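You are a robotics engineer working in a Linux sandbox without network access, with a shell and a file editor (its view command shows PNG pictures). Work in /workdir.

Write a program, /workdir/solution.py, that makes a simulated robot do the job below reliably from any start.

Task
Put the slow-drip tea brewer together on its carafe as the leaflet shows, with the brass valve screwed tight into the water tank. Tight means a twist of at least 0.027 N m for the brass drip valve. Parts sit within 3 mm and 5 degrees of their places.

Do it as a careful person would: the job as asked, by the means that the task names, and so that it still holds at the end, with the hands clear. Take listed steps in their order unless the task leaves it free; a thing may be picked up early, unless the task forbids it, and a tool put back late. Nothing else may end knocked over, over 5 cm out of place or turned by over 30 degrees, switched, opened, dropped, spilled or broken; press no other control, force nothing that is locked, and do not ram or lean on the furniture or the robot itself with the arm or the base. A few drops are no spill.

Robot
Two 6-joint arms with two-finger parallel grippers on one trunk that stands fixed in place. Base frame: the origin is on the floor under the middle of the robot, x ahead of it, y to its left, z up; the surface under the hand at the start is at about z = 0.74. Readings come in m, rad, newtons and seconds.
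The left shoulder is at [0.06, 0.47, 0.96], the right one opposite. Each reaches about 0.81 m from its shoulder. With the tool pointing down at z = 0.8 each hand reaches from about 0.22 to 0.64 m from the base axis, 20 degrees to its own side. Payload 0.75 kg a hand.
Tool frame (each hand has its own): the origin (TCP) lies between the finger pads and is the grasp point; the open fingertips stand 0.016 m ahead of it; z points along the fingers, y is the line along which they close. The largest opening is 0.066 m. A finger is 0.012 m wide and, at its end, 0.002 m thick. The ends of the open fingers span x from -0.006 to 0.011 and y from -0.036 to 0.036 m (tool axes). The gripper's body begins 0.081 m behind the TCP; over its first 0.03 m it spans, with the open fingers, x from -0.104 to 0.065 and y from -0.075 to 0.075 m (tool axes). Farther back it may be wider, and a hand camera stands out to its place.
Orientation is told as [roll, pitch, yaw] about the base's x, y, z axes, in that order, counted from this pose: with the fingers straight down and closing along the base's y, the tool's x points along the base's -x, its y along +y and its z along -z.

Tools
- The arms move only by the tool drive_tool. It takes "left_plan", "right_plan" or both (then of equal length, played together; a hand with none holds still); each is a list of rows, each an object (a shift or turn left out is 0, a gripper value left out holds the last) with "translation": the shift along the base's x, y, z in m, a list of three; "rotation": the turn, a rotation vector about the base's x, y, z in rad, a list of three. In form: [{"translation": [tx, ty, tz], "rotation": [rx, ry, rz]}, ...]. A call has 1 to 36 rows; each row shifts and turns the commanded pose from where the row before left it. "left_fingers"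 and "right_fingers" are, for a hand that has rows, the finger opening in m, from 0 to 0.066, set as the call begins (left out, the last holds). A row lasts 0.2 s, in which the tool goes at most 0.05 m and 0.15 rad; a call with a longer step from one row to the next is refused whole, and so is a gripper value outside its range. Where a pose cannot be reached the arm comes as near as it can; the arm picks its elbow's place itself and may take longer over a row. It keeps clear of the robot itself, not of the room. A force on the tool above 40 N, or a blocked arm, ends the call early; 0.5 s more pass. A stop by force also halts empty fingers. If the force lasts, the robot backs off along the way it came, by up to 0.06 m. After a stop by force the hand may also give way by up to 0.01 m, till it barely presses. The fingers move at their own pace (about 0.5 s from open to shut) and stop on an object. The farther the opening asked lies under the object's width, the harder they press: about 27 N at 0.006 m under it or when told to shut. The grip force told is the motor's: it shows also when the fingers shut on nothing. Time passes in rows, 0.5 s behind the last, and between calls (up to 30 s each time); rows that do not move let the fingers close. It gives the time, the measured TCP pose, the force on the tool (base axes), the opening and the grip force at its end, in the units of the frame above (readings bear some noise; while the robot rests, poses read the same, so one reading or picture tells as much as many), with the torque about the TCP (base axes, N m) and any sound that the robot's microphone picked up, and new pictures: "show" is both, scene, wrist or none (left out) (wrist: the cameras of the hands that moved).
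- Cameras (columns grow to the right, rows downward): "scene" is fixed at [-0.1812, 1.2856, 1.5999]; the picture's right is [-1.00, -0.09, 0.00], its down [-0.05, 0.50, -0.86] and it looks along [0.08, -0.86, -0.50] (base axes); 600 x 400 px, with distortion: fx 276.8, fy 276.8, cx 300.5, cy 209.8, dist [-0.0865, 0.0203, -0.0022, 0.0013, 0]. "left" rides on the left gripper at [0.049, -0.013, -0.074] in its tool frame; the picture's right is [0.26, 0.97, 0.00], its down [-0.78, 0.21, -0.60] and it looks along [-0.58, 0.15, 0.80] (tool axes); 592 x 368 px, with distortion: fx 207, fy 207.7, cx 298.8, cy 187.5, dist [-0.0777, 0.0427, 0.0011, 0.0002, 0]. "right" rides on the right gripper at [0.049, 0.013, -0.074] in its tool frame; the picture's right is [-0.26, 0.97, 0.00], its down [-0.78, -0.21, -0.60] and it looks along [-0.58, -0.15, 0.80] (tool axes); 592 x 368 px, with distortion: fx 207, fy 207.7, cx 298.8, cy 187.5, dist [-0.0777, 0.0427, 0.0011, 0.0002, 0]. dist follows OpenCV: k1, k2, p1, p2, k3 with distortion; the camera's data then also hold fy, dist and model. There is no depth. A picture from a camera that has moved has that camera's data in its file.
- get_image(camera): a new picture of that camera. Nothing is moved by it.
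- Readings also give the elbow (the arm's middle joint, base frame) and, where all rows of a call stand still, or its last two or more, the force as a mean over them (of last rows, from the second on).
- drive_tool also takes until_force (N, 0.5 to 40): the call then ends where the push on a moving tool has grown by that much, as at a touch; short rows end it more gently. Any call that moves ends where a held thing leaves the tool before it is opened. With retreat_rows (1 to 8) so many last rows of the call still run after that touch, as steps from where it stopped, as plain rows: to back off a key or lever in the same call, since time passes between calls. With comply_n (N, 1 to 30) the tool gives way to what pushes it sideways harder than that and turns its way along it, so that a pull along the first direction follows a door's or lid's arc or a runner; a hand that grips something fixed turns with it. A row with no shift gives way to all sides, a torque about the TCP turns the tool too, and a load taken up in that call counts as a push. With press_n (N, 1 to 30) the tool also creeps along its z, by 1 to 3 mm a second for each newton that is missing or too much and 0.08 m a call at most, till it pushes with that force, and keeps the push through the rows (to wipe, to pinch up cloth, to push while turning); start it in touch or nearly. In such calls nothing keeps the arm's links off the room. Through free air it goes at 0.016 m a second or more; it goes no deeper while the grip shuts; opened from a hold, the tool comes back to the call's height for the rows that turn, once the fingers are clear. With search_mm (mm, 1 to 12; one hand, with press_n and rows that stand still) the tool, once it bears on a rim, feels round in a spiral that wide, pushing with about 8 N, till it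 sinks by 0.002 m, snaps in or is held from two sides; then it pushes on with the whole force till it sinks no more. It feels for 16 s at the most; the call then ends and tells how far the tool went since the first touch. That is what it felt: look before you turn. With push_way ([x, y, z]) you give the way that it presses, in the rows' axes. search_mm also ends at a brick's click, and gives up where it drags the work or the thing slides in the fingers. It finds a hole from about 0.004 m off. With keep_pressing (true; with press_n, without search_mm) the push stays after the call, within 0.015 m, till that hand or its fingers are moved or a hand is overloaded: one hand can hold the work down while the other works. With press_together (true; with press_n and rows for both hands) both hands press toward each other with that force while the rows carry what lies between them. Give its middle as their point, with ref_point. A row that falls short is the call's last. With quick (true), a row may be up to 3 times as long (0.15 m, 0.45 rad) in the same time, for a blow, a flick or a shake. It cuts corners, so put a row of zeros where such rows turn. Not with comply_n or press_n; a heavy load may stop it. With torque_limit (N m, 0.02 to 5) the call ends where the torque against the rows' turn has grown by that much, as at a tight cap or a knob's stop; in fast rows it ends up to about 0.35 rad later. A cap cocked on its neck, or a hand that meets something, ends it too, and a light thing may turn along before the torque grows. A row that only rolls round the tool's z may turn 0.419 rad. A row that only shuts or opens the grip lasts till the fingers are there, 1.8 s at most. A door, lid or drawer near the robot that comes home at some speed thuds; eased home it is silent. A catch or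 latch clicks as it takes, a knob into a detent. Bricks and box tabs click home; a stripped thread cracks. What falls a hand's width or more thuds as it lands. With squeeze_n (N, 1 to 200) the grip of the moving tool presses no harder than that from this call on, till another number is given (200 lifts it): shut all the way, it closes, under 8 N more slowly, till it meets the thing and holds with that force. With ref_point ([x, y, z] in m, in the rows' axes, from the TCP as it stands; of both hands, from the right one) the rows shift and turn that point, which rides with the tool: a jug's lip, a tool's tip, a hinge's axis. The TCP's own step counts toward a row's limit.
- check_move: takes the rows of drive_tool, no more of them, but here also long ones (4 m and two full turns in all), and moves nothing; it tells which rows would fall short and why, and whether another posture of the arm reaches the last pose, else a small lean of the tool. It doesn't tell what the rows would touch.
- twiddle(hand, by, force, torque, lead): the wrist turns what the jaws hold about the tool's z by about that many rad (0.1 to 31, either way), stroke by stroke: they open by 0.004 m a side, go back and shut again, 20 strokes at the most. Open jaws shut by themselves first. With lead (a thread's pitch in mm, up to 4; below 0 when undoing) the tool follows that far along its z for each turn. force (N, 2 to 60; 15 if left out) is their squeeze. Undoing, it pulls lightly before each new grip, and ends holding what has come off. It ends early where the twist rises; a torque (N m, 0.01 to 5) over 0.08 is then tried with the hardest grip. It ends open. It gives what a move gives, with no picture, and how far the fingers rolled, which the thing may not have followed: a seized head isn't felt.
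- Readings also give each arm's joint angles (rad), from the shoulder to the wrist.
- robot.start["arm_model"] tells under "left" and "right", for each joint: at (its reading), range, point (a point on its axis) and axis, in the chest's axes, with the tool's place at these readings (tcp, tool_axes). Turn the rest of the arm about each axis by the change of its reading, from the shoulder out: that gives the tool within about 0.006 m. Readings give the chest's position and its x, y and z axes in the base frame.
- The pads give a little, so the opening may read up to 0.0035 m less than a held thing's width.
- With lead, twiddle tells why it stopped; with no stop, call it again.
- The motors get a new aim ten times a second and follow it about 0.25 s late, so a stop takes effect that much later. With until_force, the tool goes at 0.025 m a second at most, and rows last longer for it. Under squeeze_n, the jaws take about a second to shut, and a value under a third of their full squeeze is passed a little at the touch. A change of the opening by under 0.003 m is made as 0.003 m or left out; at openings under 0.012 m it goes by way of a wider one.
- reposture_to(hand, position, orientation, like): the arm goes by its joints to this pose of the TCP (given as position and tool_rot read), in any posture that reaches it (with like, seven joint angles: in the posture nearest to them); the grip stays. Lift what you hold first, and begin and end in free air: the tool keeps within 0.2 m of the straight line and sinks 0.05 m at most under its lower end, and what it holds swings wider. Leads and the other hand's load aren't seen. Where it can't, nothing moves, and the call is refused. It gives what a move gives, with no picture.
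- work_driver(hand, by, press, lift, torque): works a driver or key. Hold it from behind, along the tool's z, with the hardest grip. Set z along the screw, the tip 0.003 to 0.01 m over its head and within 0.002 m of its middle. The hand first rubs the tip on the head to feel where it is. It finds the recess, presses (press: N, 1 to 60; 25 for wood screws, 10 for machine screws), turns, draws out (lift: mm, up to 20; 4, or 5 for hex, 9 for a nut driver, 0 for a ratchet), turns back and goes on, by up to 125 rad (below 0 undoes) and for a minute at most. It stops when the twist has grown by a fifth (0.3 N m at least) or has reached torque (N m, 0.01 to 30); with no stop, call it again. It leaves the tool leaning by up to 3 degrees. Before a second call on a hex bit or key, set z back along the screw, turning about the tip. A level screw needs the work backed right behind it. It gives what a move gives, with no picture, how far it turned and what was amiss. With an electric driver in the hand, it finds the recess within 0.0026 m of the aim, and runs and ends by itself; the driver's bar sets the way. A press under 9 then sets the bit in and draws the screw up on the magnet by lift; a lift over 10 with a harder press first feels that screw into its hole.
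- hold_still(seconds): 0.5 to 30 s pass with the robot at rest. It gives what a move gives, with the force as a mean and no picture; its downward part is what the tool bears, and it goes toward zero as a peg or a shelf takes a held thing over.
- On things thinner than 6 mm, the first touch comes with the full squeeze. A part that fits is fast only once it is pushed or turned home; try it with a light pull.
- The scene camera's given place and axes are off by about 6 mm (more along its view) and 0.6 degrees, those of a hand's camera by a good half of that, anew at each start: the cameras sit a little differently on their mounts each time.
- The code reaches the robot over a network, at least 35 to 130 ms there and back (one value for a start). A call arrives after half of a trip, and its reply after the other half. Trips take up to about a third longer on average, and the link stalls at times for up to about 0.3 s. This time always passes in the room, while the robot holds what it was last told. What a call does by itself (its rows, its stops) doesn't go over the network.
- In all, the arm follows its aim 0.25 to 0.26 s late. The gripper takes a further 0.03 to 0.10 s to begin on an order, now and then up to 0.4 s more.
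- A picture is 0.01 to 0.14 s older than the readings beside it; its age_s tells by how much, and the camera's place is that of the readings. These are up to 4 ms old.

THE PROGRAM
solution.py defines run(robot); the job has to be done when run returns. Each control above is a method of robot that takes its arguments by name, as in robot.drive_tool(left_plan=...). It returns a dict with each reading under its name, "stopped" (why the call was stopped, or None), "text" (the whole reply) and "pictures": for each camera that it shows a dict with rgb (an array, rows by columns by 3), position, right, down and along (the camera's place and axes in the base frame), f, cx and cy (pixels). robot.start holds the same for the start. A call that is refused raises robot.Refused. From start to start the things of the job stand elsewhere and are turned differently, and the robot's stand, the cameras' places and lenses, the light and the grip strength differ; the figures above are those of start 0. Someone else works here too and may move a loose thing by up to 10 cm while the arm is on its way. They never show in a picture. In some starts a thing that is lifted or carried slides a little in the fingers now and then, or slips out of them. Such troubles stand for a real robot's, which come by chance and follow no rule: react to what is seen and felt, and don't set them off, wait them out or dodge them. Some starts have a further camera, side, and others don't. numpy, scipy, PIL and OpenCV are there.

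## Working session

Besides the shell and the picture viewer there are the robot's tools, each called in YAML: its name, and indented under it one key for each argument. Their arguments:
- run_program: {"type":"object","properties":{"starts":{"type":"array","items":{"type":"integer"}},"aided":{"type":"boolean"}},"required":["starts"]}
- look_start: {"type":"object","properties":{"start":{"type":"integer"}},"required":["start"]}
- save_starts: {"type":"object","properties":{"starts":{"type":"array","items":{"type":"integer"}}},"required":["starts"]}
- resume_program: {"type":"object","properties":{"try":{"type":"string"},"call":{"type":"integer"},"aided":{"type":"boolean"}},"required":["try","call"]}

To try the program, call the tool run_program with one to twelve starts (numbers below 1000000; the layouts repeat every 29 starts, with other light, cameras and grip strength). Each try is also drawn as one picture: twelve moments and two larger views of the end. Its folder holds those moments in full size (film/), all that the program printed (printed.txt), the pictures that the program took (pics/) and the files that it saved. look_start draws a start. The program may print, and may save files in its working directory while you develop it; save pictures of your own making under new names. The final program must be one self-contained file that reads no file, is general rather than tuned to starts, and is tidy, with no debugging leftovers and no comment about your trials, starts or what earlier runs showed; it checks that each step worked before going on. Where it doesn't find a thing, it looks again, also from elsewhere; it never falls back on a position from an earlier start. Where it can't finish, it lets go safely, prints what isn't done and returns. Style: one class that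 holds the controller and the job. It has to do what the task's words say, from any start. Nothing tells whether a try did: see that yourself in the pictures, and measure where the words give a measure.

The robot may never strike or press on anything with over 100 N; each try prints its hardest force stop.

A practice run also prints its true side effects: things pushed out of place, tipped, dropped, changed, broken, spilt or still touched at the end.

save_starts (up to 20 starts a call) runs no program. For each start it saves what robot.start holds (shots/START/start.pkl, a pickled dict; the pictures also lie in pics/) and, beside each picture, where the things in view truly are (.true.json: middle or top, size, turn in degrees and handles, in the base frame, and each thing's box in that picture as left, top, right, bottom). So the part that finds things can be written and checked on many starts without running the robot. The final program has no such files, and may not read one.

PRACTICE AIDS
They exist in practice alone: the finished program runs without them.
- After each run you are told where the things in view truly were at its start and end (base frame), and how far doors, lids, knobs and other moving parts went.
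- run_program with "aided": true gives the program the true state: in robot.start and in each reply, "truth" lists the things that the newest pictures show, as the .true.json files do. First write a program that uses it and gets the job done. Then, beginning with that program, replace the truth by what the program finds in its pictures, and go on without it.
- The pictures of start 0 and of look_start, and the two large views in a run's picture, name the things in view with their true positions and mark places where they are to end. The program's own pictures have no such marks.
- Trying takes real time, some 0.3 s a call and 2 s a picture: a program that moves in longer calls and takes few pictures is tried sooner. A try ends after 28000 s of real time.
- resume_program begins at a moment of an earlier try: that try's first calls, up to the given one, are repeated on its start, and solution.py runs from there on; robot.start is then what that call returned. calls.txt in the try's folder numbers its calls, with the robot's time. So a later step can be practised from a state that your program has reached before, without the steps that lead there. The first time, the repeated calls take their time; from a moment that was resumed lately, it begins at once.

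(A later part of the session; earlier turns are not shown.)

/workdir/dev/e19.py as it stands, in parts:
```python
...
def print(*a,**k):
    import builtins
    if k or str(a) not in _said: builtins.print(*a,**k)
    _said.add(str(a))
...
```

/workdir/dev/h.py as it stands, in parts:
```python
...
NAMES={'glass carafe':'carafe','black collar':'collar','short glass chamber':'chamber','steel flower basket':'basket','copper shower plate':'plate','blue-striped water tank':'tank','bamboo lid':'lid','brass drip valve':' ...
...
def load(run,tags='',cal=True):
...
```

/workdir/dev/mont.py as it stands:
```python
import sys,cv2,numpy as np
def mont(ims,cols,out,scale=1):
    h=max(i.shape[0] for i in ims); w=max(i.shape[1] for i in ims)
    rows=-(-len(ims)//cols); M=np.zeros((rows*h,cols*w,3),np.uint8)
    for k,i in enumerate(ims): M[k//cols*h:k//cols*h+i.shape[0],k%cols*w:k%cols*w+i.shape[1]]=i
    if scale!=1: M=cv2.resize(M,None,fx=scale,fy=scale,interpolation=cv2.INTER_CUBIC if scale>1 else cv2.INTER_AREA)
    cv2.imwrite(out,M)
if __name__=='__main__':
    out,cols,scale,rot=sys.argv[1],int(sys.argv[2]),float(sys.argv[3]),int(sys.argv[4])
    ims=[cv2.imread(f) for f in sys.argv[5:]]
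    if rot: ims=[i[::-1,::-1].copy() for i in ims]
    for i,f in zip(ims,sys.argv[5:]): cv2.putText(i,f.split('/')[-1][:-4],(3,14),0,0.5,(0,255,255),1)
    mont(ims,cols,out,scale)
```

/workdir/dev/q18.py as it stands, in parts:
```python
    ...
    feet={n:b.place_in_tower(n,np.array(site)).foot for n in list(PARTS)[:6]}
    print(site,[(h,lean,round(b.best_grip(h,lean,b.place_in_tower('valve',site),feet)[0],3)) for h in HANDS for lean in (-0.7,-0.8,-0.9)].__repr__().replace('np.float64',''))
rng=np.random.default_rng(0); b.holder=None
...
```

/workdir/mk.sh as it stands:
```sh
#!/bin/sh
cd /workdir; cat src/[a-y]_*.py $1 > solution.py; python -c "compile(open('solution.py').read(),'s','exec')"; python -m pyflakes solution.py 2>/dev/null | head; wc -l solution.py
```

resume_program:
  try: "043_start25"
  call: 425
  aided: true

```text
start 25: the program ran to its end; ended at 766 s after 52 calls; force stops 0; side effects: none; picture: runs/054_start25/film.png
truly, at the start (base frame, m): glass carafe middle [0.567, 0.05, 0.784], turned 145.0 degrees; black collar middle [0.359, 0.016, 0.753], turned 169.0 degrees; short glass chamber middle [0.368, 0.178, 0.769], turned -160.0 degrees; steel flower basket middle [0.533, 0.267, 0.763], turned -24.0 degrees; copper shower plate middle [0.439, -0.178, 0.75], turned 37.0 degrees; blue-striped water tank middle [0.669, -0.116, 0.775], turned 40.0 degrees; bamboo lid middle [0.646, 0.426, 0.749], turned -38.0 degrees; brass drip valve middle [0.563, 0.41, 0.803], turned -90.0 degrees; bamboo valve holder middle [0.563, 0.41, 0.751], turned -90.0 degrees
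truly, at the end (base frame, m): glass carafe middle [0.356, 0.109, 0.784], turned 107.0 degrees; black collar middle [0.361, 0.093, 0.831], turned -131.0 degrees; short glass chamber middle [0.362, 0.094, 0.861], turned -170.0 degrees; steel flower basket middle [0.362, 0.092, 0.881], turned -61.0 degrees; copper shower plate middle [0.362, 0.092, 0.907], turned 96.0 degrees; blue-striped water tank middle [0.361, 0.093, 0.943], turned -22.0 degrees; bamboo lid middle [0.646, 0.426, 0.749], turned -38.0 degrees; brass drip valve middle [0.361, 0.093, 0.963], turned -111.0 degrees
press4   q6 -0.954 aim -0.951 Mz 0.00 Fz 9 V -34 T 55 rel 271 z63
0.12     q6 -0.843 aim -0.831 Mz 0.13 Fz 11 V -40 T 49 rel 271 z63
0.12     q6 -0.723 aim -0.711 Mz 0.11 Fz 10 V -47 T 42 rel 271 z63
0.12     q6 -0.602 aim -0.591 Mz 0.13 Fz 10 V -54 T 35 rel 271 z63
press8   q6 -0.600 aim -0.600 Mz 0.01 Fz 13 V -54 T 35 rel 271 z63
0.12     q6 -0.489 aim -0.480 Mz 0.12 Fz 13 V -61 T 29 rel 270 z63
0.12     q6 -0.365 aim -0.360 Mz 0.10 Fz 20 V -68 T 22 rel 270 z63
0.12     q6 -0.244 aim -0.240 Mz 0.04 Fz 12 V -75 T 15 rel 270 z63
press14  q6 -0.242 aim -0.242 Mz 0.07 Fz 23 V -75 T 15 rel 270 z63
0.12     q6 -0.134 aim -0.122 Mz 0.17 Fz 11 V -81 T 9 rel 270 z63
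0.12     q6 -0.008 aim -0.002 Mz 0.13 Fz 12 V -88 T 1 rel 271 z63
0.12     q6 0.108 aim 0.119 Mz 0.15 Fz 23 V -94 T -5 rel 271 z63
press20  q6 0.110 aim 0.111 Mz 0.03 Fz 18 V -94 T -5 rel 271 z63
0.12     q6 0.223 aim 0.231 Mz 0.08 Fz 26 V -94 T -5 rel 271 z63
0.12     q6 0.346 aim 0.352 Mz 0.05 Fz 19 V -94 T -5 rel 271 z63
0.12     q6 0.471 aim 0.472 Mz 0.04 Fz 22 V -94 T -5 rel 271 z63
press26  q6 0.473 aim 0.473 Mz -0.04 Fz 27 V -94 T -5 rel 271 z63
0.12     q6 0.582 aim 0.593 Mz 0.19 Fz 22 V -95 T -6 rel 271 z63
0.12     q6 0.696 aim 0.713 Mz 0.18 Fz 28 V -100 T -10 rel 270 z63
0.12     q6 0.825 aim 0.833 Mz 0.09 Fz 30 V -111 T -22 rel 271 z63
left     q6 0.827 aim 0.829 Mz -0.02 Fz 3 V -111 T -22 rel 271 z63
```

```bash
cd /workdir; ./mk.sh dev/e19.py
```

```text
1610 solution.py
```

run_program:
  starts: [160,161,162,163,164,165,166,167]
  aided: true

```text
start 160: the program ran to its end; ended at 474 s after 314 calls; force stops 0; side effects: none; picture: runs/055_start160/film.png
truly, at the start (base frame, m): glass carafe middle [0.386, 0.132, 0.784], turned -30.0 degrees; black collar middle [0.316, 0.434, 0.753], turned -111.0 degrees; short glass chamber middle [0.521, 0.189, 0.769], turned 71.0 degrees; steel flower basket middle [0.543, 0.503, 0.763], turned 124.0 degrees; copper shower plate middle [0.341, -0.123, 0.75], turned 98.0 degrees; blue-striped water tank middle [0.438, -0.085, 0.775], turned 109.0 degrees; bamboo lid middle [0.547, 0.0, 0.749], turned 2.0 degrees; brass drip valve middle [0.413, 0.316, 0.803], turned -68.0 degrees; bamboo valve holder middle [0.413, 0.316, 0.751], turned -68.0 degrees
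truly, at the end (base frame, m): glass carafe middle [0.386, 0.132, 0.784], turned -30.0 degrees; black collar middle [0.373, 0.14, 0.831], turned -162.0 degrees; short glass chamber middle [0.373, 0.14, 0.861], turned 36.0 degrees; steel flower basket middle [0.372, 0.14, 0.881], turned 70.0 degrees; copper shower plate middle [0.372, 0.14, 0.907], turned 109.0 degrees; blue-striped water tank middle [0.371, 0.14, 0.943], turned 62.0 degrees; bamboo lid middle [0.371, 0.14, 0.98], turned 43.0 degrees; brass drip valve middle [0.371, 0.14, 0.963], turned -147.0 degrees; bamboo valve holder middle [0.413, 0.316, 0.751], turned -68.0 degrees
the collar is not where it was; trying again
The brewer is put together and its valve is tight.
aims 7 off [ 1. -0.] [ 1. -0.] [ 0. -0.] [ 0. -0.] [-1. -0.] [-1. -0.] [-1. -0.]

start 161: the program ran to its end; ended at 709 s after 493 calls; force stops 0; side effects: none; picture: runs/055_start161/film.png
truly, at the start (base frame, m): glass carafe middle [0.664, 0.189, 0.784], turned -170.0 degrees; black collar middle [0.428, 0.12, 0.753], turned -174.0 degrees; short glass chamber middle [0.417, -0.141, 0.769], turned -107.0 degrees; steel flower basket middle [0.625, -0.101, 0.763], turned -120.0 degrees; copper shower plate middle [0.506, -0.273, 0.75], turned 64.0 degrees; blue-striped water tank middle [0.697, -0.192, 0.775], turned 7.0 degrees; bamboo lid middle [0.566, 0.318, 0.749], turned 172.0 degrees; brass drip valve middle [0.514, 0.178, 0.803], turned -66.0 degrees; pink-capped rose tube middle [0.284, 0.881, 0.798], turned 20.0 degrees; blue-capped pea flower tube middle [0.228, 0.881, 0.798], turned -25.0 degrees; yellow-capped chamomile tube middle [0.172, 0.881, 0.798], turned -7.0 degrees; green-capped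 mint tube middle [0.116, 0.881, 0.798], turned 11.0 degrees; bamboo tube holder middle [0.2, 0.881, 0.753], turned 0.0 degrees; orange-capped calendula tube middle [0.256, 0.976, 0.798], turned 29.0 degrees; red-capped hibiscus tube middle [0.2, 0.976, 0.798], turned -16.0 degrees; purple-capped lavender tube middle [0.144, 0.976, 0.798], turned 2.0 degrees
truly, at the end (base frame, m): glass carafe middle [0.444, 0.309, 0.784], turned 157.0 degrees; black collar middle [0.459, 0.303, 0.831], turned -104.0 degrees; steel flower basket middle [0.459, 0.304, 0.881], turned -101.0 degrees; copper shower plate middle [0.46, 0.304, 0.907], turned 72.0 degrees; blue-striped water tank middle [0.461, 0.304, 0.943], turned -6.0 degrees; bamboo lid middle [0.46, 0.304, 0.98], turned 178.0 degrees; brass drip valve middle [0.461, 0.304, 0.963], turned -95.0 degrees
the lid is not where it was; trying again
The brewer is put together and its valve is tight.
aims 12 off [-0.  0.] [-0.  1.] [1. 1.] [2. 1.] [2. 1.] [1. 1.]

start 162: the program ran to its end; ended at 532 s after 333 calls; force stops 0; side effects: none; picture: runs/055_start162/film.png
truly, at the start (base frame, m): glass carafe middle [0.484, 0.096, 0.784], turned -83.0 degrees; black collar middle [0.333, -0.091, 0.753], turned 117.0 degrees; short glass chamber middle [0.331, 0.19, 0.769], turned 56.0 degrees; steel flower basket middle [0.659, 0.101, 0.763], turned 145.0 degrees; copper shower plate middle [0.448, -0.027, 0.75], turned -37.0 degrees; blue-striped water tank middle [0.366, -0.221, 0.775], turned -45.0 degrees; bamboo lid middle [0.658, 0.196, 0.749], turned 167.0 degrees; brass drip valve middle [0.45, 0.326, 0.803], turned -105.0 degrees; bamboo valve holder middle [0.45, 0.326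, 0.751], turned -105.0 degrees
truly, at the end (base frame, m): glass carafe middle [0.321, 0.046, 0.784], turned -100.0 degrees; black collar middle [0.324, 0.063, 0.831], turned 115.0 degrees; short glass chamber middle [0.323, 0.062, 0.861], turned 99.0 degrees; steel flower basket middle [0.323, 0.063, 0.881], turned 111.0 degrees; copper shower plate middle [0.323, 0.063, 0.907], turned -65.0 degrees; blue-striped water tank middle [0.324, 0.062, 0.943], turned -18.0 degrees; bamboo lid middle [0.324, 0.062, 0.98], turned 134.0 degrees; brass drip valve middle [0.324, 0.062, 0.963], turned -167.0 degrees; bamboo valve holder middle [0.45, 0.326, 0.751], turned -105.0 degrees
The brewer is put together and its valve is tight.
aims 8 off [0. 1.] [-1. -0.] [-1.  1.] [-1.  1.] [ 0. -0.] [ 0. -0.] [ 0. -0.]

start 163: the program ran to its end; ended at 545 s after 360 calls; force stops 0; side effects: none; picture: runs/055_start163/film.png
truly, at the start (base frame, m): glass carafe middle [0.528, 0.212, 0.784], turned 144.0 degrees; black collar middle [0.398, 0.051, 0.753], turned 107.0 degrees; short glass chamber middle [0.339, -0.061, 0.769], turned -137.0 degrees; steel flower basket middle [0.489, 0.067, 0.763], turned -146.0 degrees; copper shower plate middle [0.447, -0.145, 0.75], turned -2.0 degrees; blue-striped water tank middle [0.396, 0.221, 0.775], turned -58.0 degrees; bamboo lid middle [0.296, 0.198, 0.749], turned -13.0 degrees; brass drip valve middle [0.469, 0.431, 0.803], turned -120.0 degrees; bamboo valve holder middle [0.469, 0.431, 0.751], turned -120.0 degrees
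truly, at the end (base frame, m): glass carafe middle [0.501, 0.313, 0.784], turned 152.0 degrees; black collar middle [0.514, 0.305, 0.831], turned 97.0 degrees; short glass chamber middle [0.514, 0.305, 0.861], turned -102.0 degrees; steel flower basket middle [0.515, 0.305, 0.881], turned -58.0 degrees; copper shower plate middle [0.516, 0.306, 0.907], turned 35.0 degrees; blue-striped water tank middle [0.517, 0.306, 0.943], turned -59.0 degrees; bamboo lid middle [0.517, 0.306, 0.98], turned 16.0 degrees; brass drip valve middle [0.517, 0.306, 0.963], turned 44.0 degrees; bamboo valve holder middle [0.469, 0.431, 0.751], turned -120.0 degrees
The brewer is put together and its valve is tight.
aims 9 off [-2. -0.] [-2. -0.] [-1. -0.] [0. 1.] [1. 1.] [1. 1.] [1. 1.]

start 164: the program ran to its end; ended at 499 s after 342 calls; force stops 0; side effects: none; picture: runs/055_start164/film.png
truly, at the start (base frame, m): glass carafe middle [0.439, 0.103, 0.784], turned 48.0 degrees; black collar middle [0.432, 0.258, 0.753], turned 114.0 degrees; short glass chamber middle [0.309, 0.217, 0.769], turned 69.0 degrees; steel flower basket middle [0.594, 0.11, 0.763], turned 89.0 degrees; copper shower plate middle [0.336, -0.172, 0.75], turned -45.0 degrees; blue-striped water tank middle [0.43, -0.087, 0.775], turned -51.0 degrees; bamboo lid middle [0.531, 0.453, 0.749], turned -7.0 degrees; brass drip valve middle [0.386, 0.361, 0.803], turned -63.0 degrees; bamboo valve holder middle [0.386, 0.361, 0.751], turned -63.0 degrees
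truly, at the end (base frame, m): glass carafe middle [0.338, 0.072, 0.784], turned 36.0 degrees; black collar middle [0.325, 0.062, 0.831], turned 88.0 degrees; short glass chamber middle [0.326, 0.063, 0.861], turned 77.0 degrees; steel flower basket middle [0.325, 0.063, 0.881], turned 69.0 degrees; copper shower plate middle [0.325, 0.063, 0.907], turned -30.0 degrees; blue-striped water tank middle [0.325, 0.064, 0.943], turned -67.0 degrees; bamboo lid middle [0.324, 0.064, 0.98], turned -62.0 degrees; brass drip valve middle [0.325, 0.064, 0.963], turned -133.0 degrees; bamboo valve holder middle [0.386, 0.361, 0.751], turned -63.0 degrees
The brewer is put together and its valve is tight.
aims 8 off [ 0. -0.] [1. 1.] [0. 1.] [0. 1.] [0. 2.] [0. 2.] [-1.  2.]

start 165: the program ran to its end; ended at 576 s after 362 calls; force stops 0; side effects: none; picture: runs/055_start165/film.png
truly, at the start (base frame, m): glass carafe middle [0.35, 0.154, 0.784], turned 149.0 degrees; black collar middle [0.397, 0.02, 0.753], turned 115.0 degrees; short glass chamber middle [0.296, -0.289, 0.769], turned 12.0 degrees; steel flower basket middle [0.425, 0.389, 0.763], turned -176.0 degrees; copper shower plate middle [0.49, -0.217, 0.75], turned 139.0 degrees; blue-striped water tank middle [0.352, -0.122, 0.775], turned 130.0 degrees; bamboo lid middle [0.508, 0.202, 0.749], turned 119.0 degrees; brass drip valve middle [0.345, 0.298, 0.803], turned -64.0 degrees; bamboo valve holder middle [0.345, 0.298, 0.751], turned -64.0 degrees
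truly, at the end (base frame, m): glass carafe middle [0.268, 0.098, 0.784], turned 135.0 degrees; black collar middle [0.281, 0.086, 0.831], turned 111.0 degrees; short glass chamber middle [0.281, 0.087, 0.861], turned 79.0 degrees; steel flower basket middle [0.281, 0.087, 0.881], turned 131.0 degrees; copper shower plate middle [0.28, 0.087, 0.907], turned 176.0 degrees; blue-striped water tank middle [0.281, 0.088, 0.943], turned 115.0 degrees; bamboo lid middle [0.281, 0.087, 0.98], turned 90.0 degrees; brass drip valve middle [0.281, 0.088, 0.963], turned -111.0 degrees; bamboo valve holder middle [0.344, 0.299, 0.751], turned -64.0 degrees
  call 98 drive_tool ['in row 4 (left hand): the held thing left the tool; ']
the collar has slipped out of the fingers; trying again
the basket is not where it was; trying again
The brewer is put together and its valve is tight.
aims 8 off [ 1. -0.] [1. 1.] [1. 1.] [0. 1.] [1. 2.] [1. 2.] [1. 1.]

start 166: the program ran to its end; ended at 605 s after 397 calls; force stops 0; side effects: none; picture: runs/055_start166/film.png
truly, at the start (base frame, m): glass carafe middle [0.476, -0.009, 0.784], turned 67.0 degrees; black collar middle [0.343, -0.112, 0.753], turned -3.0 degrees; short glass chamber middle [0.329, -0.005, 0.769], turned -79.0 degrees; steel flower basket middle [0.394, 0.409, 0.763], turned -67.0 degrees; copper shower plate middle [0.439, -0.219, 0.75], turned -21.0 degrees; blue-striped water tank middle [0.331, -0.293, 0.775], turned -178.0 degrees; bamboo lid middle [0.369, 0.2, 0.749], turned -105.0 degrees; brass drip valve middle [0.457, 0.223, 0.803], turned -57.0 degrees; bamboo valve holder middle [0.457, 0.223, 0.751], turned -57.0 degrees; leaflet middle [0.751, 0.045, 0.873],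 turned -74.0 degrees
truly, at the end (base frame, m): glass carafe middle [0.33, 0.077, 0.784], turned 83.0 degrees; black collar middle [0.328, 0.061, 0.831], turned 35.0 degrees; short glass chamber middle [0.327, 0.061, 0.861], turned -171.0 degrees; steel flower basket middle [0.327, 0.06, 0.881], turned -117.0 degrees; copper shower plate middle [0.327, 0.06, 0.907], turned 4.0 degrees; blue-striped water tank middle [0.328, 0.06, 0.943], turned -133.0 degrees; bamboo lid middle [0.328, 0.061, 0.98], turned -104.0 degrees; brass drip valve middle [0.328, 0.06, 0.963], turned -109.0 degrees
the collar is not where it was; trying again
The brewer is put together and its valve is tight.
aims 9 off [0. 0.] [-1.  0.] [-1. -1.] [-1. -1.] [ 0. -1.] [ 0. -1.] [0. 0.]

start 167: the program ran to its end; ended at 589 s after 372 calls; force stops 0; side effects: none; picture: runs/055_start167/film.png
truly, at the start (base frame, m): glass carafe middle [0.607, -0.157, 0.784], turned -72.0 degrees; black collar middle [0.589, 0.226, 0.753], turned -29.0 degrees; short glass chamber middle [0.312, -0.136, 0.769], turned 159.0 degrees; steel flower basket middle [0.538, 0.01, 0.763], turned 141.0 degrees; copper shower plate middle [0.319, -0.256, 0.75], turned -28.0 degrees; blue-striped water tank middle [0.437, -0.191, 0.775], turned -148.0 degrees; bamboo lid middle [0.362, 0.118, 0.749], turned 139.0 degrees; brass drip valve middle [0.442, 0.255, 0.803], turned -50.0 degrees; bamboo valve holder middle [0.442, 0.255, 0.751], turned -50.0 degrees
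truly, at the end (base frame, m): glass carafe middle [0.334, 0.054, 0.784], turned -40.0 degrees; black collar middle [0.322, 0.064, 0.831], turned -61.0 degrees; short glass chamber middle [0.322, 0.064, 0.861], turned 167.0 degrees; steel flower basket middle [0.322, 0.065, 0.881], turned 122.0 degrees; copper shower plate middle [0.321, 0.066, 0.907], turned 33.0 degrees; blue-striped water tank middle [0.321, 0.066, 0.943], turned -148.0 degrees; bamboo lid middle [0.321, 0.066, 0.98], turned 132.0 degrees; brass drip valve middle [0.321, 0.066, 0.963], turned -104.0 degrees; pink-capped rose tube middle [0.184, 0.831, 0.798], turned 20.0 degrees
The brewer is put together and its valve is tight.
aims 9 off [ 1. -1.] [ 1. -1.] [1. 0.] [-0.  1.] [-0.  1.] [-0.  1.] [-0.  1.]
```

```bash
cd /workdir/dev; cat > q26.py <<'E'
from h import *
import sys,glob
for d in sorted(glob.glob(f'/workdir/runs/{sys.argv[1]}_*')):
    log=pickle.load(open(d+'/log.pkl','rb'))[0]; o=[]; on=False
    for t,c,r,l,*x in log:
        T={NAMES.get(q['name']):q for q in r.get('truth',[])}
        on|=t.startswith('back valve') and T.get('valve',{}).get('centre',[0,0,0])[2]>0.9
        if on and 'valve' in T and 'tank' in T:
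            v,k=T['valve'],T['tank']; o.append(((v['yaw']-k['yaw'])%360,t[:1]))
    print(d[-9:],' '.join('%s%d'%(t,(a-o[0][0]+180)%360-180) for a,t in o))
E
timeout 500 python q26.py 055; cd ..; for d in runs/055_*; do echo $d $(grep -h "stroke" $d/say.txt | sed -E 's/ moves.*//; s/np.float64//; s/ +stroke//; s/([0-9]\.[0-9]{2})[0-9]+/\1/' | tr '\n' ';'); done
```

```text
_start160 b0 k0 k77 k160 k1 k0 k0 p0 p0 a0 n0 b0
_start161 b0 k0 k76 k151 k1 k2 k1 k0 k0 k0 p0 p0 a0 n0 b0
_start162 b0 k0 k70 k140 k0 k0 k1 p1 p1 a1 n1 b0
_start163 b0 k0 k76 k151 k1 k0 k0 k0 p0 p0 a0 n0 b0
_start164 b0 k0 k69 k138 k1 k1 k1 k1 p1 p1 a1 n1 b1
_start165 b0 k0 k77 k150 k3 k2 k0 k0 p0 p0 a0 n0 b0
_start166 b0 k0 k72 k142 k0 k1 k0 k0 p0 p0 a0 n0 b0
_start167 b0 k0 k71 k144 k-1 k0 k-1 k-1 p-1 p-1 a-1 n-1 b-1
runs/055_start160 4 ((4.89), False) Mz (0.03, 6.3); 4 ((4.89), False) Mz (0.04, 11.9); 4 ((3.58), True) Mz (-0.02, 0.3); 10 ((0.14), True) Mz (-0.08, -2.2); 8 ((0.38), False) Mz (0.14, 11.4);
runs/055_start161 4 ((4.95), False) Mz (0.03, 3.3); 4 ((4.96), False) Mz (0.05, 8.7); 4 ((2.95), True) Mz (-0.06, 0.2); 10 ((0.03), True) Mz (-0.11, -0.4); 8 ((0.45), False) Mz (0.13, 7.3);
runs/055_start162 4 ((5.04), False) Mz (0.04, 13.4); 4 ((5.05), False) Mz (0.05, 16.0); 4 ((2.78), True) Mz (0.0, 0.6); 10 ((0.14), True) Mz (-0.05, 0.3); 8 ((0.54), False) Mz (0.15, 11.6);
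runs/055_start163 4 ((4.98), False) Mz (0.02, 10.6); 4 ((4.98), False) Mz (0.06, 7.3); 4 ((3.95), True) Mz (-0.05, 0.4); 10 ((0.40), True) Mz (-0.06, 7.0); 8 ((0.49), False) Mz (0.05, 5.1);
runs/055_start164 4 ((5.05), False) Mz (0.01, 6.1); 4 ((5.06), False) Mz (0.05, 13.7); 4 ((2.51), True) Mz (-0.08, -7.2); 10 ((0.02), True) Mz (-0.07, 0.1); 8 ((0.55), False) Mz (0.15, 13.2);
runs/055_start165 4 ((4.96), False) Mz (0.01, 15.9); 4 ((4.96), False) Mz (0.02, 11.8); 4 ((2.92), True) Mz (-0.03, -3.5); 10 ((0.06), True) Mz (-0.04, 0.2); 8 ((0.47), False) Mz (0.08, 11.3);
runs/055_start166 4 ((5.04), False) Mz (0.02, 11.1); 4 ((5.03), False) Mz (0.01, 13.3); 4 ((2.78), True) Mz (-0.05, 9.5); 10 ((0.21), True) Mz (-0.05, 7.6); 8 ((0.53), False) Mz (0.13, 11.2);
runs/055_start167 4 ((5.02), False) Mz (0.04, 5.8); 4 ((5.02), False) Mz (0.02, 0.3); 4 ((2.65), True) Mz (-0.09, 0.3); 10 ((0.09), True) Mz (-0.06, 1.2); 8 ((0.51), False) Mz (0.15, 11.3);
```

```bash
cd /workdir; ./mk.sh; rm -rf src_056; cp -r src src_056; cp solution.py solution_056.py.bak; grep -n "truth\|open(\|pickle" solution.py
```

```text
1542 solution.py
590:        spans in the search and by about doubts in truth."""
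```

run_program:
  starts: [2012,2013,2014,2015,2016,2017,2018,2019,2020,2021,2022,2023]
  aided: false

```text
start 2012: the program ran to its end; ended at 631 s after 404 calls; force stops 0; side effects: none; picture: runs/056_start2012/film.png
truly, at the start (base frame, m): glass carafe middle [0.563, 0.041, 0.784], turned -33.0 degrees; black collar middle [0.548, 0.19, 0.753], turned 8.0 degrees; short glass chamber middle [0.453, -0.156, 0.769], turned -109.0 degrees; steel flower basket middle [0.429, 0.13, 0.763], turned 84.0 degrees; copper shower plate middle [0.457, -0.27, 0.75], turned -158.0 degrees; blue-striped water tank middle [0.566, -0.238, 0.775], turned 28.0 degrees; bamboo lid middle [0.401, -0.033, 0.749], turned 145.0 degrees; brass drip valve middle [0.526, 0.327, 0.803], turned -82.0 degrees
truly, at the end (base frame, m): glass carafe middle [0.318, 0.034, 0.784], turned -53.0 degrees; black collar middle [0.308, 0.048, 0.831], turned -27.0 degrees; short glass chamber middle [0.309, 0.049, 0.861], turned -90.0 degrees; steel flower basket middle [0.308, 0.047, 0.881], turned 1.0 degrees; copper shower plate middle [0.307, 0.047, 0.907], turned -137.0 degrees; blue-striped water tank middle [0.308, 0.047, 0.943], turned 142.0 degrees; bamboo lid middle [0.308, 0.047, 0.98], turned 115.0 degrees; brass drip valve middle [0.308, 0.047, 0.963], turned 165.0 degrees
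the tank has slipped out of the fingers; trying again
The brewer is put together and its valve is tight.

start 2013: the program ran to its end; ended at 646 s after 421 calls; force stops 0; side effects: none; picture: runs/056_start2013/film.png
truly, at the start (base frame, m): glass carafe middle [0.455, 0.165, 0.784], turned -73.0 degrees; black collar middle [0.335, 0.16, 0.753], turned -21.0 degrees; short glass chamber middle [0.474, -0.332, 0.769], turned 111.0 degrees; steel flower basket middle [0.613, 0.101, 0.763], turned -140.0 degrees; copper shower plate middle [0.524, -0.116, 0.75], turned -176.0 degrees; blue-striped water tank middle [0.352, -0.204, 0.775], turned 82.0 degrees; bamboo lid middle [0.342, -0.039, 0.749], turned -36.0 degrees; brass drip valve middle [0.573, 0.224, 0.803], turned -128.0 degrees; bamboo valve holder middle [0.573, 0.224, 0.751], turned -128.0 degrees
truly, at the end (base frame, m): glass carafe middle [0.358, 0.07, 0.784], turned -82.0 degrees; black collar middle [0.357, 0.086, 0.831], turned -44.0 degrees; short glass chamber middle [0.357, 0.086, 0.861], turned -174.0 degrees; steel flower basket middle [0.356, 0.086, 0.881], turned -155.0 degrees; copper shower plate middle [0.356, 0.086, 0.907], turned -151.0 degrees; blue-striped water tank middle [0.355, 0.085, 0.943], turned -94.0 degrees; bamboo lid middle [0.354, 0.085, 0.98], turned -81.0 degrees; brass drip valve middle [0.355, 0.085, 0.963], turned 53.0 degrees
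the carafe is not where it was; trying again
the collar has slipped out of the fingers; trying again
the basket has slipped out of the fingers; trying again
The brewer is put together and its valve is tight.

start 2014: the program ran to its end; ended at 627 s after 408 calls; force stops 0; side effects: none; picture: runs/056_start2014/film.png
truly, at the start (base frame, m): glass carafe middle [0.329, 0.177, 0.784], turned 0.0 degrees; black collar middle [0.612, 0.243, 0.753], turned 21.0 degrees; short glass chamber middle [0.618, 0.104, 0.769], turned -87.0 degrees; steel flower basket middle [0.296, 0.375, 0.763], turned 79.0 degrees; copper shower plate middle [0.338, -0.234, 0.75], turned -143.0 degrees; blue-striped water tank middle [0.501, 0.106, 0.775], turned -127.0 degrees; bamboo lid middle [0.579, 0.431, 0.749], turned 155.0 degrees; brass drip valve middle [0.379, 0.391, 0.803], turned -104.0 degrees; bamboo valve holder middle [0.379, 0.391, 0.751], turned -104.0 degrees
truly, at the end (base frame, m): glass carafe middle [0.289, 0.083, 0.784], turned -12.0 degrees; black collar middle [0.272, 0.085, 0.831], turned -17.0 degrees; short glass chamber middle [0.272, 0.085, 0.861], turned -117.0 degrees; steel flower basket middle [0.272, 0.085, 0.881], turned 37.0 degrees; copper shower plate middle [0.272, 0.085, 0.907], turned -117.0 degrees; blue-striped water tank middle [0.272, 0.084, 0.943], turned -168.0 degrees; bamboo lid middle [0.272, 0.084, 0.98], turned 95.0 degrees; brass drip valve middle [0.272, 0.084, 0.963], turned -176.0 degrees; bamboo valve holder middle [0.378, 0.391, 0.751], turned -104.0 degrees
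the plate has slipped out of the fingers; trying again
the plate has slipped out of the fingers; trying again
The brewer is put together and its valve is tight.

start 2015: the program ran to its end; ended at 944 s after 607 calls; force stops 0; side effects: none; picture: runs/056_start2015/film.png
truly, at the start (base frame, m): glass carafe middle [0.321, 0.002, 0.784], turned -165.0 degrees; black collar middle [0.42, -0.124, 0.753], turned -37.0 degrees; short glass chamber middle [0.31, -0.348, 0.769], turned 34.0 degrees; steel flower basket middle [0.465, 0.367, 0.763], turned -145.0 degrees; copper shower plate middle [0.566, -0.098, 0.75], turned -88.0 degrees; blue-striped water tank middle [0.46, -0.312, 0.775], turned 95.0 degrees; bamboo lid middle [0.45, 0.238, 0.749], turned 166.0 degrees; brass drip valve middle [0.321, 0.173, 0.803], turned -87.0 degrees; bamboo valve holder middle [0.321, 0.173, 0.751], turned -87.0 degrees; leaflet middle [0.775, 0.061, 0.873], turned -83.0 degrees
truly, at the end (base frame, m): glass carafe middle [0.429, 0.226, 0.784], turned -138.0 degrees; black collar middle [0.441, 0.237, 0.831], turned -38.0 degrees; short glass chamber middle [0.44, 0.238, 0.861], turned 82.0 degrees; steel flower basket middle [0.44, 0.239, 0.881], turned 59.0 degrees; copper shower plate middle [0.439, 0.239, 0.907], turned -111.0 degrees; blue-striped water tank middle [0.438, 0.239, 0.943], turned 175.0 degrees; bamboo lid middle [0.437, 0.239, 0.98], turned 149.0 degrees; brass drip valve middle [0.438, 0.239, 0.963], turned 44.0 degrees
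the valve has not come tight; trying again
The brewer is put together and its valve is tight.

start 2016: the program ran to its end; ended at 459 s after 308 calls; force stops 0; side effects: none; picture: runs/056_start2016/film.png
truly, at the start (base frame, m): glass carafe middle [0.386, 0.132, 0.784], turned -30.0 degrees; black collar middle [0.316, 0.434, 0.753], turned -111.0 degrees; short glass chamber middle [0.521, 0.189, 0.769], turned 71.0 degrees; steel flower basket middle [0.543, 0.503, 0.763], turned 124.0 degrees; copper shower plate middle [0.341, -0.123, 0.75], turned 98.0 degrees; blue-striped water tank middle [0.438, -0.085, 0.775], turned 109.0 degrees; bamboo lid middle [0.547, 0.0, 0.749], turned 2.0 degrees; brass drip valve middle [0.413, 0.316, 0.803], turned -68.0 degrees; bamboo valve holder middle [0.413, 0.316, 0.751], turned -68.0 degrees; leaflet middle [0.755, 0.062, 0.873], turned -91.0 degrees
truly, at the end (base frame, m): glass carafe middle [0.386, 0.132, 0.784], turned -30.0 degrees; black collar middle [0.372, 0.141, 0.831], turned -151.0 degrees; short glass chamber middle [0.373, 0.142, 0.861], turned 38.0 degrees; steel flower basket middle [0.372, 0.141, 0.881], turned 79.0 degrees; copper shower plate middle [0.371, 0.141, 0.907], turned 83.0 degrees; blue-striped water tank middle [0.371, 0.141, 0.943], turned 94.0 degrees; bamboo lid middle [0.371, 0.142, 0.98], turned 37.0 degrees; brass drip valve middle [0.371, 0.141, 0.963], turned -115.0 degrees; bamboo valve holder middle [0.412, 0.316, 0.751], turned -68.0 degrees
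The brewer is put together and its valve is tight.

start 2017: the program ran to its end; ended at 733 s after 466 calls; force stops 0; side effects: none; picture: runs/056_start2017/film.png
truly, at the start (base frame, m): glass carafe middle [0.664, 0.188, 0.784], turned -170.0 degrees; black collar middle [0.428, 0.12, 0.753], turned -174.0 degrees; short glass chamber middle [0.417, -0.141, 0.769], turned -107.0 degrees; steel flower basket middle [0.625, -0.101, 0.763], turned -120.0 degrees; copper shower plate middle [0.506, -0.273, 0.75], turned 64.0 degrees; blue-striped water tank middle [0.697, -0.192, 0.775], turned 7.0 degrees; bamboo lid middle [0.566, 0.318, 0.749], turned 172.0 degrees; brass drip valve middle [0.514, 0.178, 0.803], turned -66.0 degrees; bamboo valve holder middle [0.514, 0.178, 0.751], turned -66.0 degrees
truly, at the end (base frame, m): glass carafe middle [0.444, 0.308, 0.784], turned 157.0 degrees; black collar middle [0.46, 0.302, 0.831], turned -100.0 degrees; short glass chamber middle [0.46, 0.302, 0.861], turned -96.0 degrees; steel flower basket middle [0.459, 0.302, 0.881], turned 63.0 degrees; copper shower plate middle [0.459, 0.302, 0.907], turned 93.0 degrees; blue-striped water tank middle [0.459, 0.303, 0.943], turned -7.0 degrees; bamboo lid middle [0.46, 0.303, 0.98], turned 165.0 degrees; brass drip valve middle [0.459, 0.303, 0.963], turned -98.0 degrees
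the basket has slipped out of the fingers; trying again
the basket has slipped out of the fingers; trying again
The brewer is put together and its valve is tight.

start 2018: the program ran to its end; ended at 517 s after 337 calls; force stops 0; side effects: none; picture: runs/056_start2018/film.png
truly, at the start (base frame, m): glass carafe middle [0.484, 0.096, 0.784], turned -83.0 degrees; black collar middle [0.333, -0.091, 0.753], turned 117.0 degrees; short glass chamber middle [0.331, 0.19, 0.769], turned 56.0 degrees; steel flower basket middle [0.659, 0.101, 0.763], turned 145.0 degrees; copper shower plate middle [0.448, -0.027, 0.75], turned -37.0 degrees; blue-striped water tank middle [0.366, -0.221, 0.775], turned -45.0 degrees; bamboo lid middle [0.658, 0.196, 0.749], turned 167.0 degrees; brass drip valve middle [0.45, 0.326, 0.803], turned -105.0 degrees; bamboo valve holder middle [0.45, 0.326, 0.751], turned -105.0 degrees
truly, at the end (base frame, m): glass carafe middle [0.321, 0.048, 0.784], turned -101.0 degrees; black collar middle [0.324, 0.063, 0.831], turned 118.0 degrees; short glass chamber middle [0.323, 0.063, 0.861], turned 99.0 degrees; steel flower basket middle [0.324, 0.063, 0.881], turned 145.0 degrees; copper shower plate middle [0.323, 0.063, 0.907], turned -66.0 degrees; blue-striped water tank middle [0.324, 0.062, 0.943], turned -68.0 degrees; bamboo lid middle [0.323, 0.062, 0.98], turned 125.0 degrees; brass drip valve middle [0.324, 0.062, 0.963], turned 140.0 degrees; bamboo valve holder middle [0.45, 0.326, 0.751], turned -105.0 degrees
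The brewer is put together and its valve is tight.

start 2019: the program ran to its end; ended at 503 s after 317 calls; force stops 0; side effects: none; picture: runs/056_start2019/film.png
truly, at the start (base frame, m): glass carafe middle [0.528, 0.212, 0.784], turned 144.0 degrees; black collar middle [0.398, 0.051, 0.753], turned 107.0 degrees; short glass chamber middle [0.339, -0.061, 0.769], turned -137.0 degrees; steel flower basket middle [0.489, 0.067, 0.763], turned -146.0 degrees; copper shower plate middle [0.447, -0.145, 0.75], turned -2.0 degrees; blue-striped water tank middle [0.396, 0.221, 0.775], turned -58.0 degrees; bamboo lid middle [0.296, 0.198, 0.749], turned -13.0 degrees; brass drip valve middle [0.469, 0.431, 0.803], turned -120.0 degrees
truly, at the end (base frame, m): glass carafe middle [0.503, 0.313, 0.784], turned 152.0 degrees; black collar middle [0.518, 0.305, 0.831], turned 102.0 degrees; short glass chamber middle [0.518, 0.305, 0.861], turned -95.0 degrees; steel flower basket middle [0.518, 0.305, 0.881], turned 164.0 degrees; copper shower plate middle [0.517, 0.305, 0.907], turned 47.0 degrees; blue-striped water tank middle [0.517, 0.304, 0.943], turned 8.0 degrees; bamboo lid middle [0.517, 0.303, 0.98], turned 16.0 degrees; brass drip valve middle [0.517, 0.304, 0.963], turned 114.0 degrees; bamboo valve holder middle [0.469, 0.431, 0.751], turned -120.0 degrees
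the plate is not where it was; trying again
The brewer is put together and its valve is tight.

start 2020: the program ran to its end; ended at 499 s after 343 calls; force stops 0; side effects: none; picture: runs/056_start2020/film.png
truly, at the start (base frame, m): glass carafe middle [0.439, 0.103, 0.784], turned 48.0 degrees; black collar middle [0.432, 0.258, 0.753], turned 114.0 degrees; short glass chamber middle [0.309, 0.217, 0.769], turned 69.0 degrees; steel flower basket middle [0.594, 0.11, 0.763], turned 89.0 degrees; copper shower plate middle [0.336, -0.172, 0.75], turned -45.0 degrees; blue-striped water tank middle [0.43, -0.087, 0.775], turned -51.0 degrees; bamboo lid middle [0.531, 0.453, 0.749], turned -7.0 degrees; brass drip valve middle [0.386, 0.361, 0.803], turned -63.0 degrees; bamboo valve holder middle [0.386, 0.361, 0.751], turned -63.0 degrees
truly, at the end (base frame, m): glass carafe middle [0.338, 0.073, 0.784], turned 36.0 degrees; black collar middle [0.325, 0.063, 0.831], turned 87.0 degrees; short glass chamber middle [0.324, 0.063, 0.861], turned 74.0 degrees; steel flower basket middle [0.324, 0.064, 0.881], turned 63.0 degrees; copper shower plate middle [0.324, 0.065, 0.907], turned -34.0 degrees; blue-striped water tank middle [0.325, 0.064, 0.943], turned -72.0 degrees; bamboo lid middle [0.325, 0.064, 0.98], turned -63.0 degrees; brass drip valve middle [0.325, 0.064, 0.963], turned -139.0 degrees; bamboo valve holder middle [0.386, 0.361, 0.751], turned -63.0 degrees
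The brewer is put together and its valve is tight.

start 2021: the program ran to its end; ended at 559 s after 349 calls; force stops 0; side effects: none; picture: runs/056_start2021/film.png
truly, at the start (base frame, m): glass carafe middle [0.35, 0.154, 0.784], turned 149.0 degrees; black collar middle [0.397, 0.02, 0.753], turned 115.0 degrees; short glass chamber middle [0.296, -0.289, 0.769], turned 12.0 degrees; steel flower basket middle [0.425, 0.388, 0.763], turned -176.0 degrees; copper shower plate middle [0.49, -0.217, 0.75], turned 139.0 degrees; blue-striped water tank middle [0.352, -0.122, 0.775], turned 130.0 degrees; bamboo lid middle [0.508, 0.202, 0.749], turned 119.0 degrees; brass drip valve middle [0.345, 0.298, 0.803], turned -64.0 degrees; bamboo valve holder middle [0.345, 0.298, 0.751], turned -64.0 degrees
truly, at the end (base frame, m): glass carafe middle [0.267, 0.099, 0.784], turned 135.0 degrees; black collar middle [0.28, 0.087, 0.831], turned 91.0 degrees; steel flower basket middle [0.279, 0.088, 0.881], turned 138.0 degrees; copper shower plate middle [0.279, 0.089, 0.907], turned 171.0 degrees; blue-striped water tank middle [0.279, 0.088, 0.943], turned 0.0 degrees; bamboo lid middle [0.279, 0.088, 0.98], turned 93.0 degrees; brass drip valve middle [0.279, 0.088, 0.963], turned 134.0 degrees; bamboo valve holder middle [0.345, 0.298, 0.751], turned -64.0 degrees
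the chamber is not where it was; trying again
The brewer is put together and its valve is tight.

start 2022: the program ran to its end; ended at 577 s after 377 calls; force stops 0; side effects: none; picture: runs/056_start2022/film.png
truly, at the start (base frame, m): glass carafe middle [0.476, -0.009, 0.784], turned 67.0 degrees; black collar middle [0.343, -0.112, 0.753], turned -3.0 degrees; short glass chamber middle [0.329, -0.005, 0.769], turned -79.0 degrees; steel flower basket middle [0.394, 0.409, 0.763], turned -67.0 degrees; copper shower plate middle [0.439, -0.219, 0.75], turned -21.0 degrees; blue-striped water tank middle [0.331, -0.293, 0.775], turned -178.0 degrees; bamboo lid middle [0.369, 0.2, 0.749], turned -105.0 degrees; brass drip valve middle [0.457, 0.223, 0.803], turned -57.0 degrees; bamboo valve holder middle [0.457, 0.223, 0.751], turned -57.0 degrees
truly, at the end (base frame, m): glass carafe middle [0.332, 0.076, 0.784], turned 82.0 degrees; black collar middle [0.33, 0.058, 0.831], turned 0.0 degrees; short glass chamber middle [0.329, 0.057, 0.861], turned -103.0 degrees; steel flower basket middle [0.329, 0.058, 0.881], turned -114.0 degrees; copper shower plate middle [0.329, 0.059, 0.907], turned 6.0 degrees; blue-striped water tank middle [0.329, 0.059, 0.943], turned -176.0 degrees; bamboo lid middle [0.329, 0.058, 0.98], turned -103.0 degrees; brass drip valve middle [0.329, 0.059, 0.963], turned -109.0 degrees
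the collar is not where it was; trying again
The brewer is put together and its valve is tight.

start 2023: the program ran to its end; ended at 583 s after 386 calls; force stops 0; side effects: none; picture: runs/056_start2023/film.png
truly, at the start (base frame, m): glass carafe middle [0.606, -0.157, 0.784], turned -72.0 degrees; black collar middle [0.589, 0.226, 0.753], turned -29.0 degrees; short glass chamber middle [0.312, -0.137, 0.769], turned 159.0 degrees; steel flower basket middle [0.538, 0.01, 0.763], turned 141.0 degrees; copper shower plate middle [0.319, -0.256, 0.75], turned -28.0 degrees; blue-striped water tank middle [0.437, -0.191, 0.775], turned -148.0 degrees; bamboo lid middle [0.362, 0.118, 0.749], turned 139.0 degrees; brass drip valve middle [0.442, 0.255, 0.803], turned -50.0 degrees; bamboo valve holder middle [0.442, 0.255, 0.751], turned -50.0 degrees
truly, at the end (base frame, m): glass carafe middle [0.332, 0.053, 0.784], turned -39.0 degrees; black collar middle [0.319, 0.063, 0.831], turned -63.0 degrees; short glass chamber middle [0.32, 0.063, 0.861], turned 167.0 degrees; steel flower basket middle [0.319, 0.064, 0.881], turned 125.0 degrees; copper shower plate middle [0.319, 0.065, 0.907], turned 37.0 degrees; blue-striped water tank middle [0.32, 0.064, 0.943], turned -152.0 degrees; bamboo lid middle [0.32, 0.064, 0.98], turned 127.0 degrees; brass drip valve middle [0.32, 0.064, 0.963], turned -109.0 degrees; pink-capped rose tube middle [0.184, 0.831, 0.798], turned 20.0 degrees; blue-capped pea flower tube middle [0.128, 0.831, 0.798], turned -25.0 degrees
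the plate has slipped out of the fingers; trying again
The brewer is put together and its valve is tight.
```

```bash
cd /workdir; cat runs/056_start2015/printed.txt; ls runs/056_start2015 runs/056_start2015/film; ls runs/056_start2015/pics | wc -l; sed -n '380,384p' runs/056_start2015/calls.txt | cut -c1-400; grep -n "torque_limit" runs/056_start2015/calls.txt | cut -c1-200
```

```text
the valve has not come tight; trying again
The brewer is put together and its valve is tight.
runs/056_start2015:
calls.txt
film
film.png
pics
printed.txt
solution.py

runs/056_start2015/film:
00_0s.png
01_39s.png
02_64s.png
03_134s.png
04_168s.png
05_231s.png
06_287s.png
07_401s.png
08_503s.png
09_704s.png
10_822s.png
11_944s.png
206
380 580.4 s drive_tool
381 581.1 s drive_tool
382 581.2 s get_image
383 582.6 s drive_tool
384 583.6 s drive_tool
```

View /workdir/runs/056_start2015/film.png

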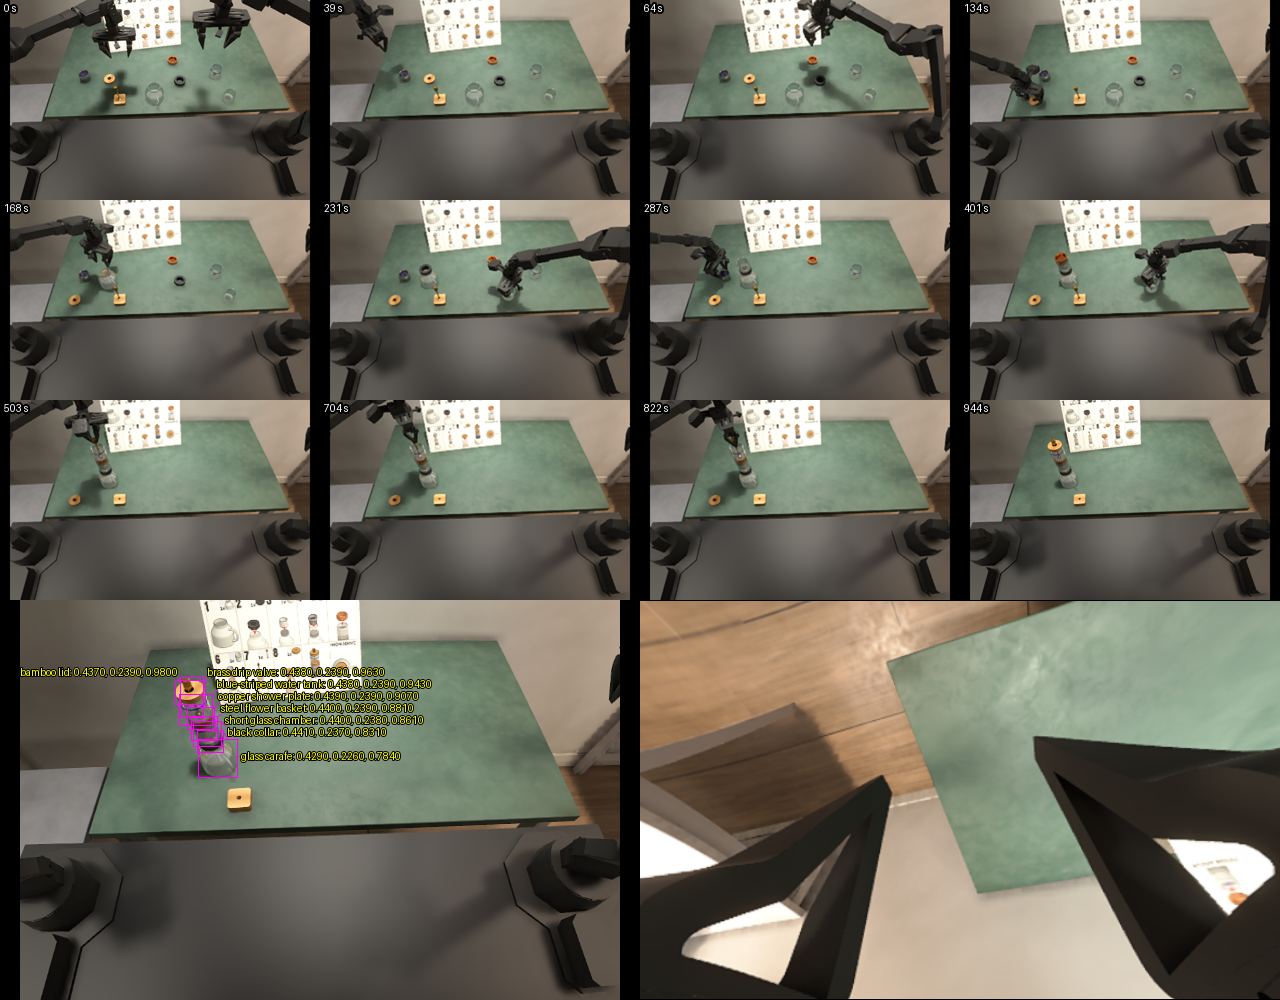

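```bash
cd /workdir; ./mk.sh dev/e19.py
```

```text
1610 solution.py
```

run_program:
  starts: [2015]
  aided: true

```text
start 2015: the program ran to its end; ended at 676 s after 466 calls; force stops 0; side effects: none; picture: runs/057_start2015/film.png
truly, at the start (base frame, m): glass carafe middle [0.321, 0.002, 0.784], turned -165.0 degrees; black collar middle [0.42, -0.124, 0.753], turned -37.0 degrees; short glass chamber middle [0.31, -0.348, 0.769], turned 34.0 degrees; steel flower basket middle [0.465, 0.367, 0.763], turned -145.0 degrees; copper shower plate middle [0.566, -0.098, 0.75], turned -88.0 degrees; blue-striped water tank middle [0.46, -0.312, 0.775], turned 95.0 degrees; bamboo lid middle [0.45, 0.238, 0.749], turned 166.0 degrees; brass drip valve middle [0.321, 0.173, 0.803], turned -87.0 degrees; bamboo valve holder middle [0.321, 0.173, 0.751], turned -87.0 degrees; leaflet middle [0.775, 0.061, 0.873], turned -83.0 degrees
truly, at the end (base frame, m): glass carafe middle [0.424, 0.23, 0.784], turned -137.0 degrees; black collar middle [0.435, 0.242, 0.831], turned -51.0 degrees; short glass chamber middle [0.435, 0.242, 0.861], turned 95.0 degrees; steel flower basket middle [0.435, 0.243, 0.881], turned 112.0 degrees; copper shower plate middle [0.435, 0.243, 0.907], turned -55.0 degrees; blue-striped water tank middle [0.436, 0.244, 0.943], turned 107.0 degrees; bamboo lid middle [0.437, 0.244, 0.98], turned 166.0 degrees; brass drip valve middle [0.436, 0.244, 0.963], turned -132.0 degrees
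The brewer is put together and its valve is tight.
aims 12 off [-1.  1.] [-1.  1.] [-1.  2.] [-1.  2.] [-0.  3.] [-0.  3.] [1. 3.]
```

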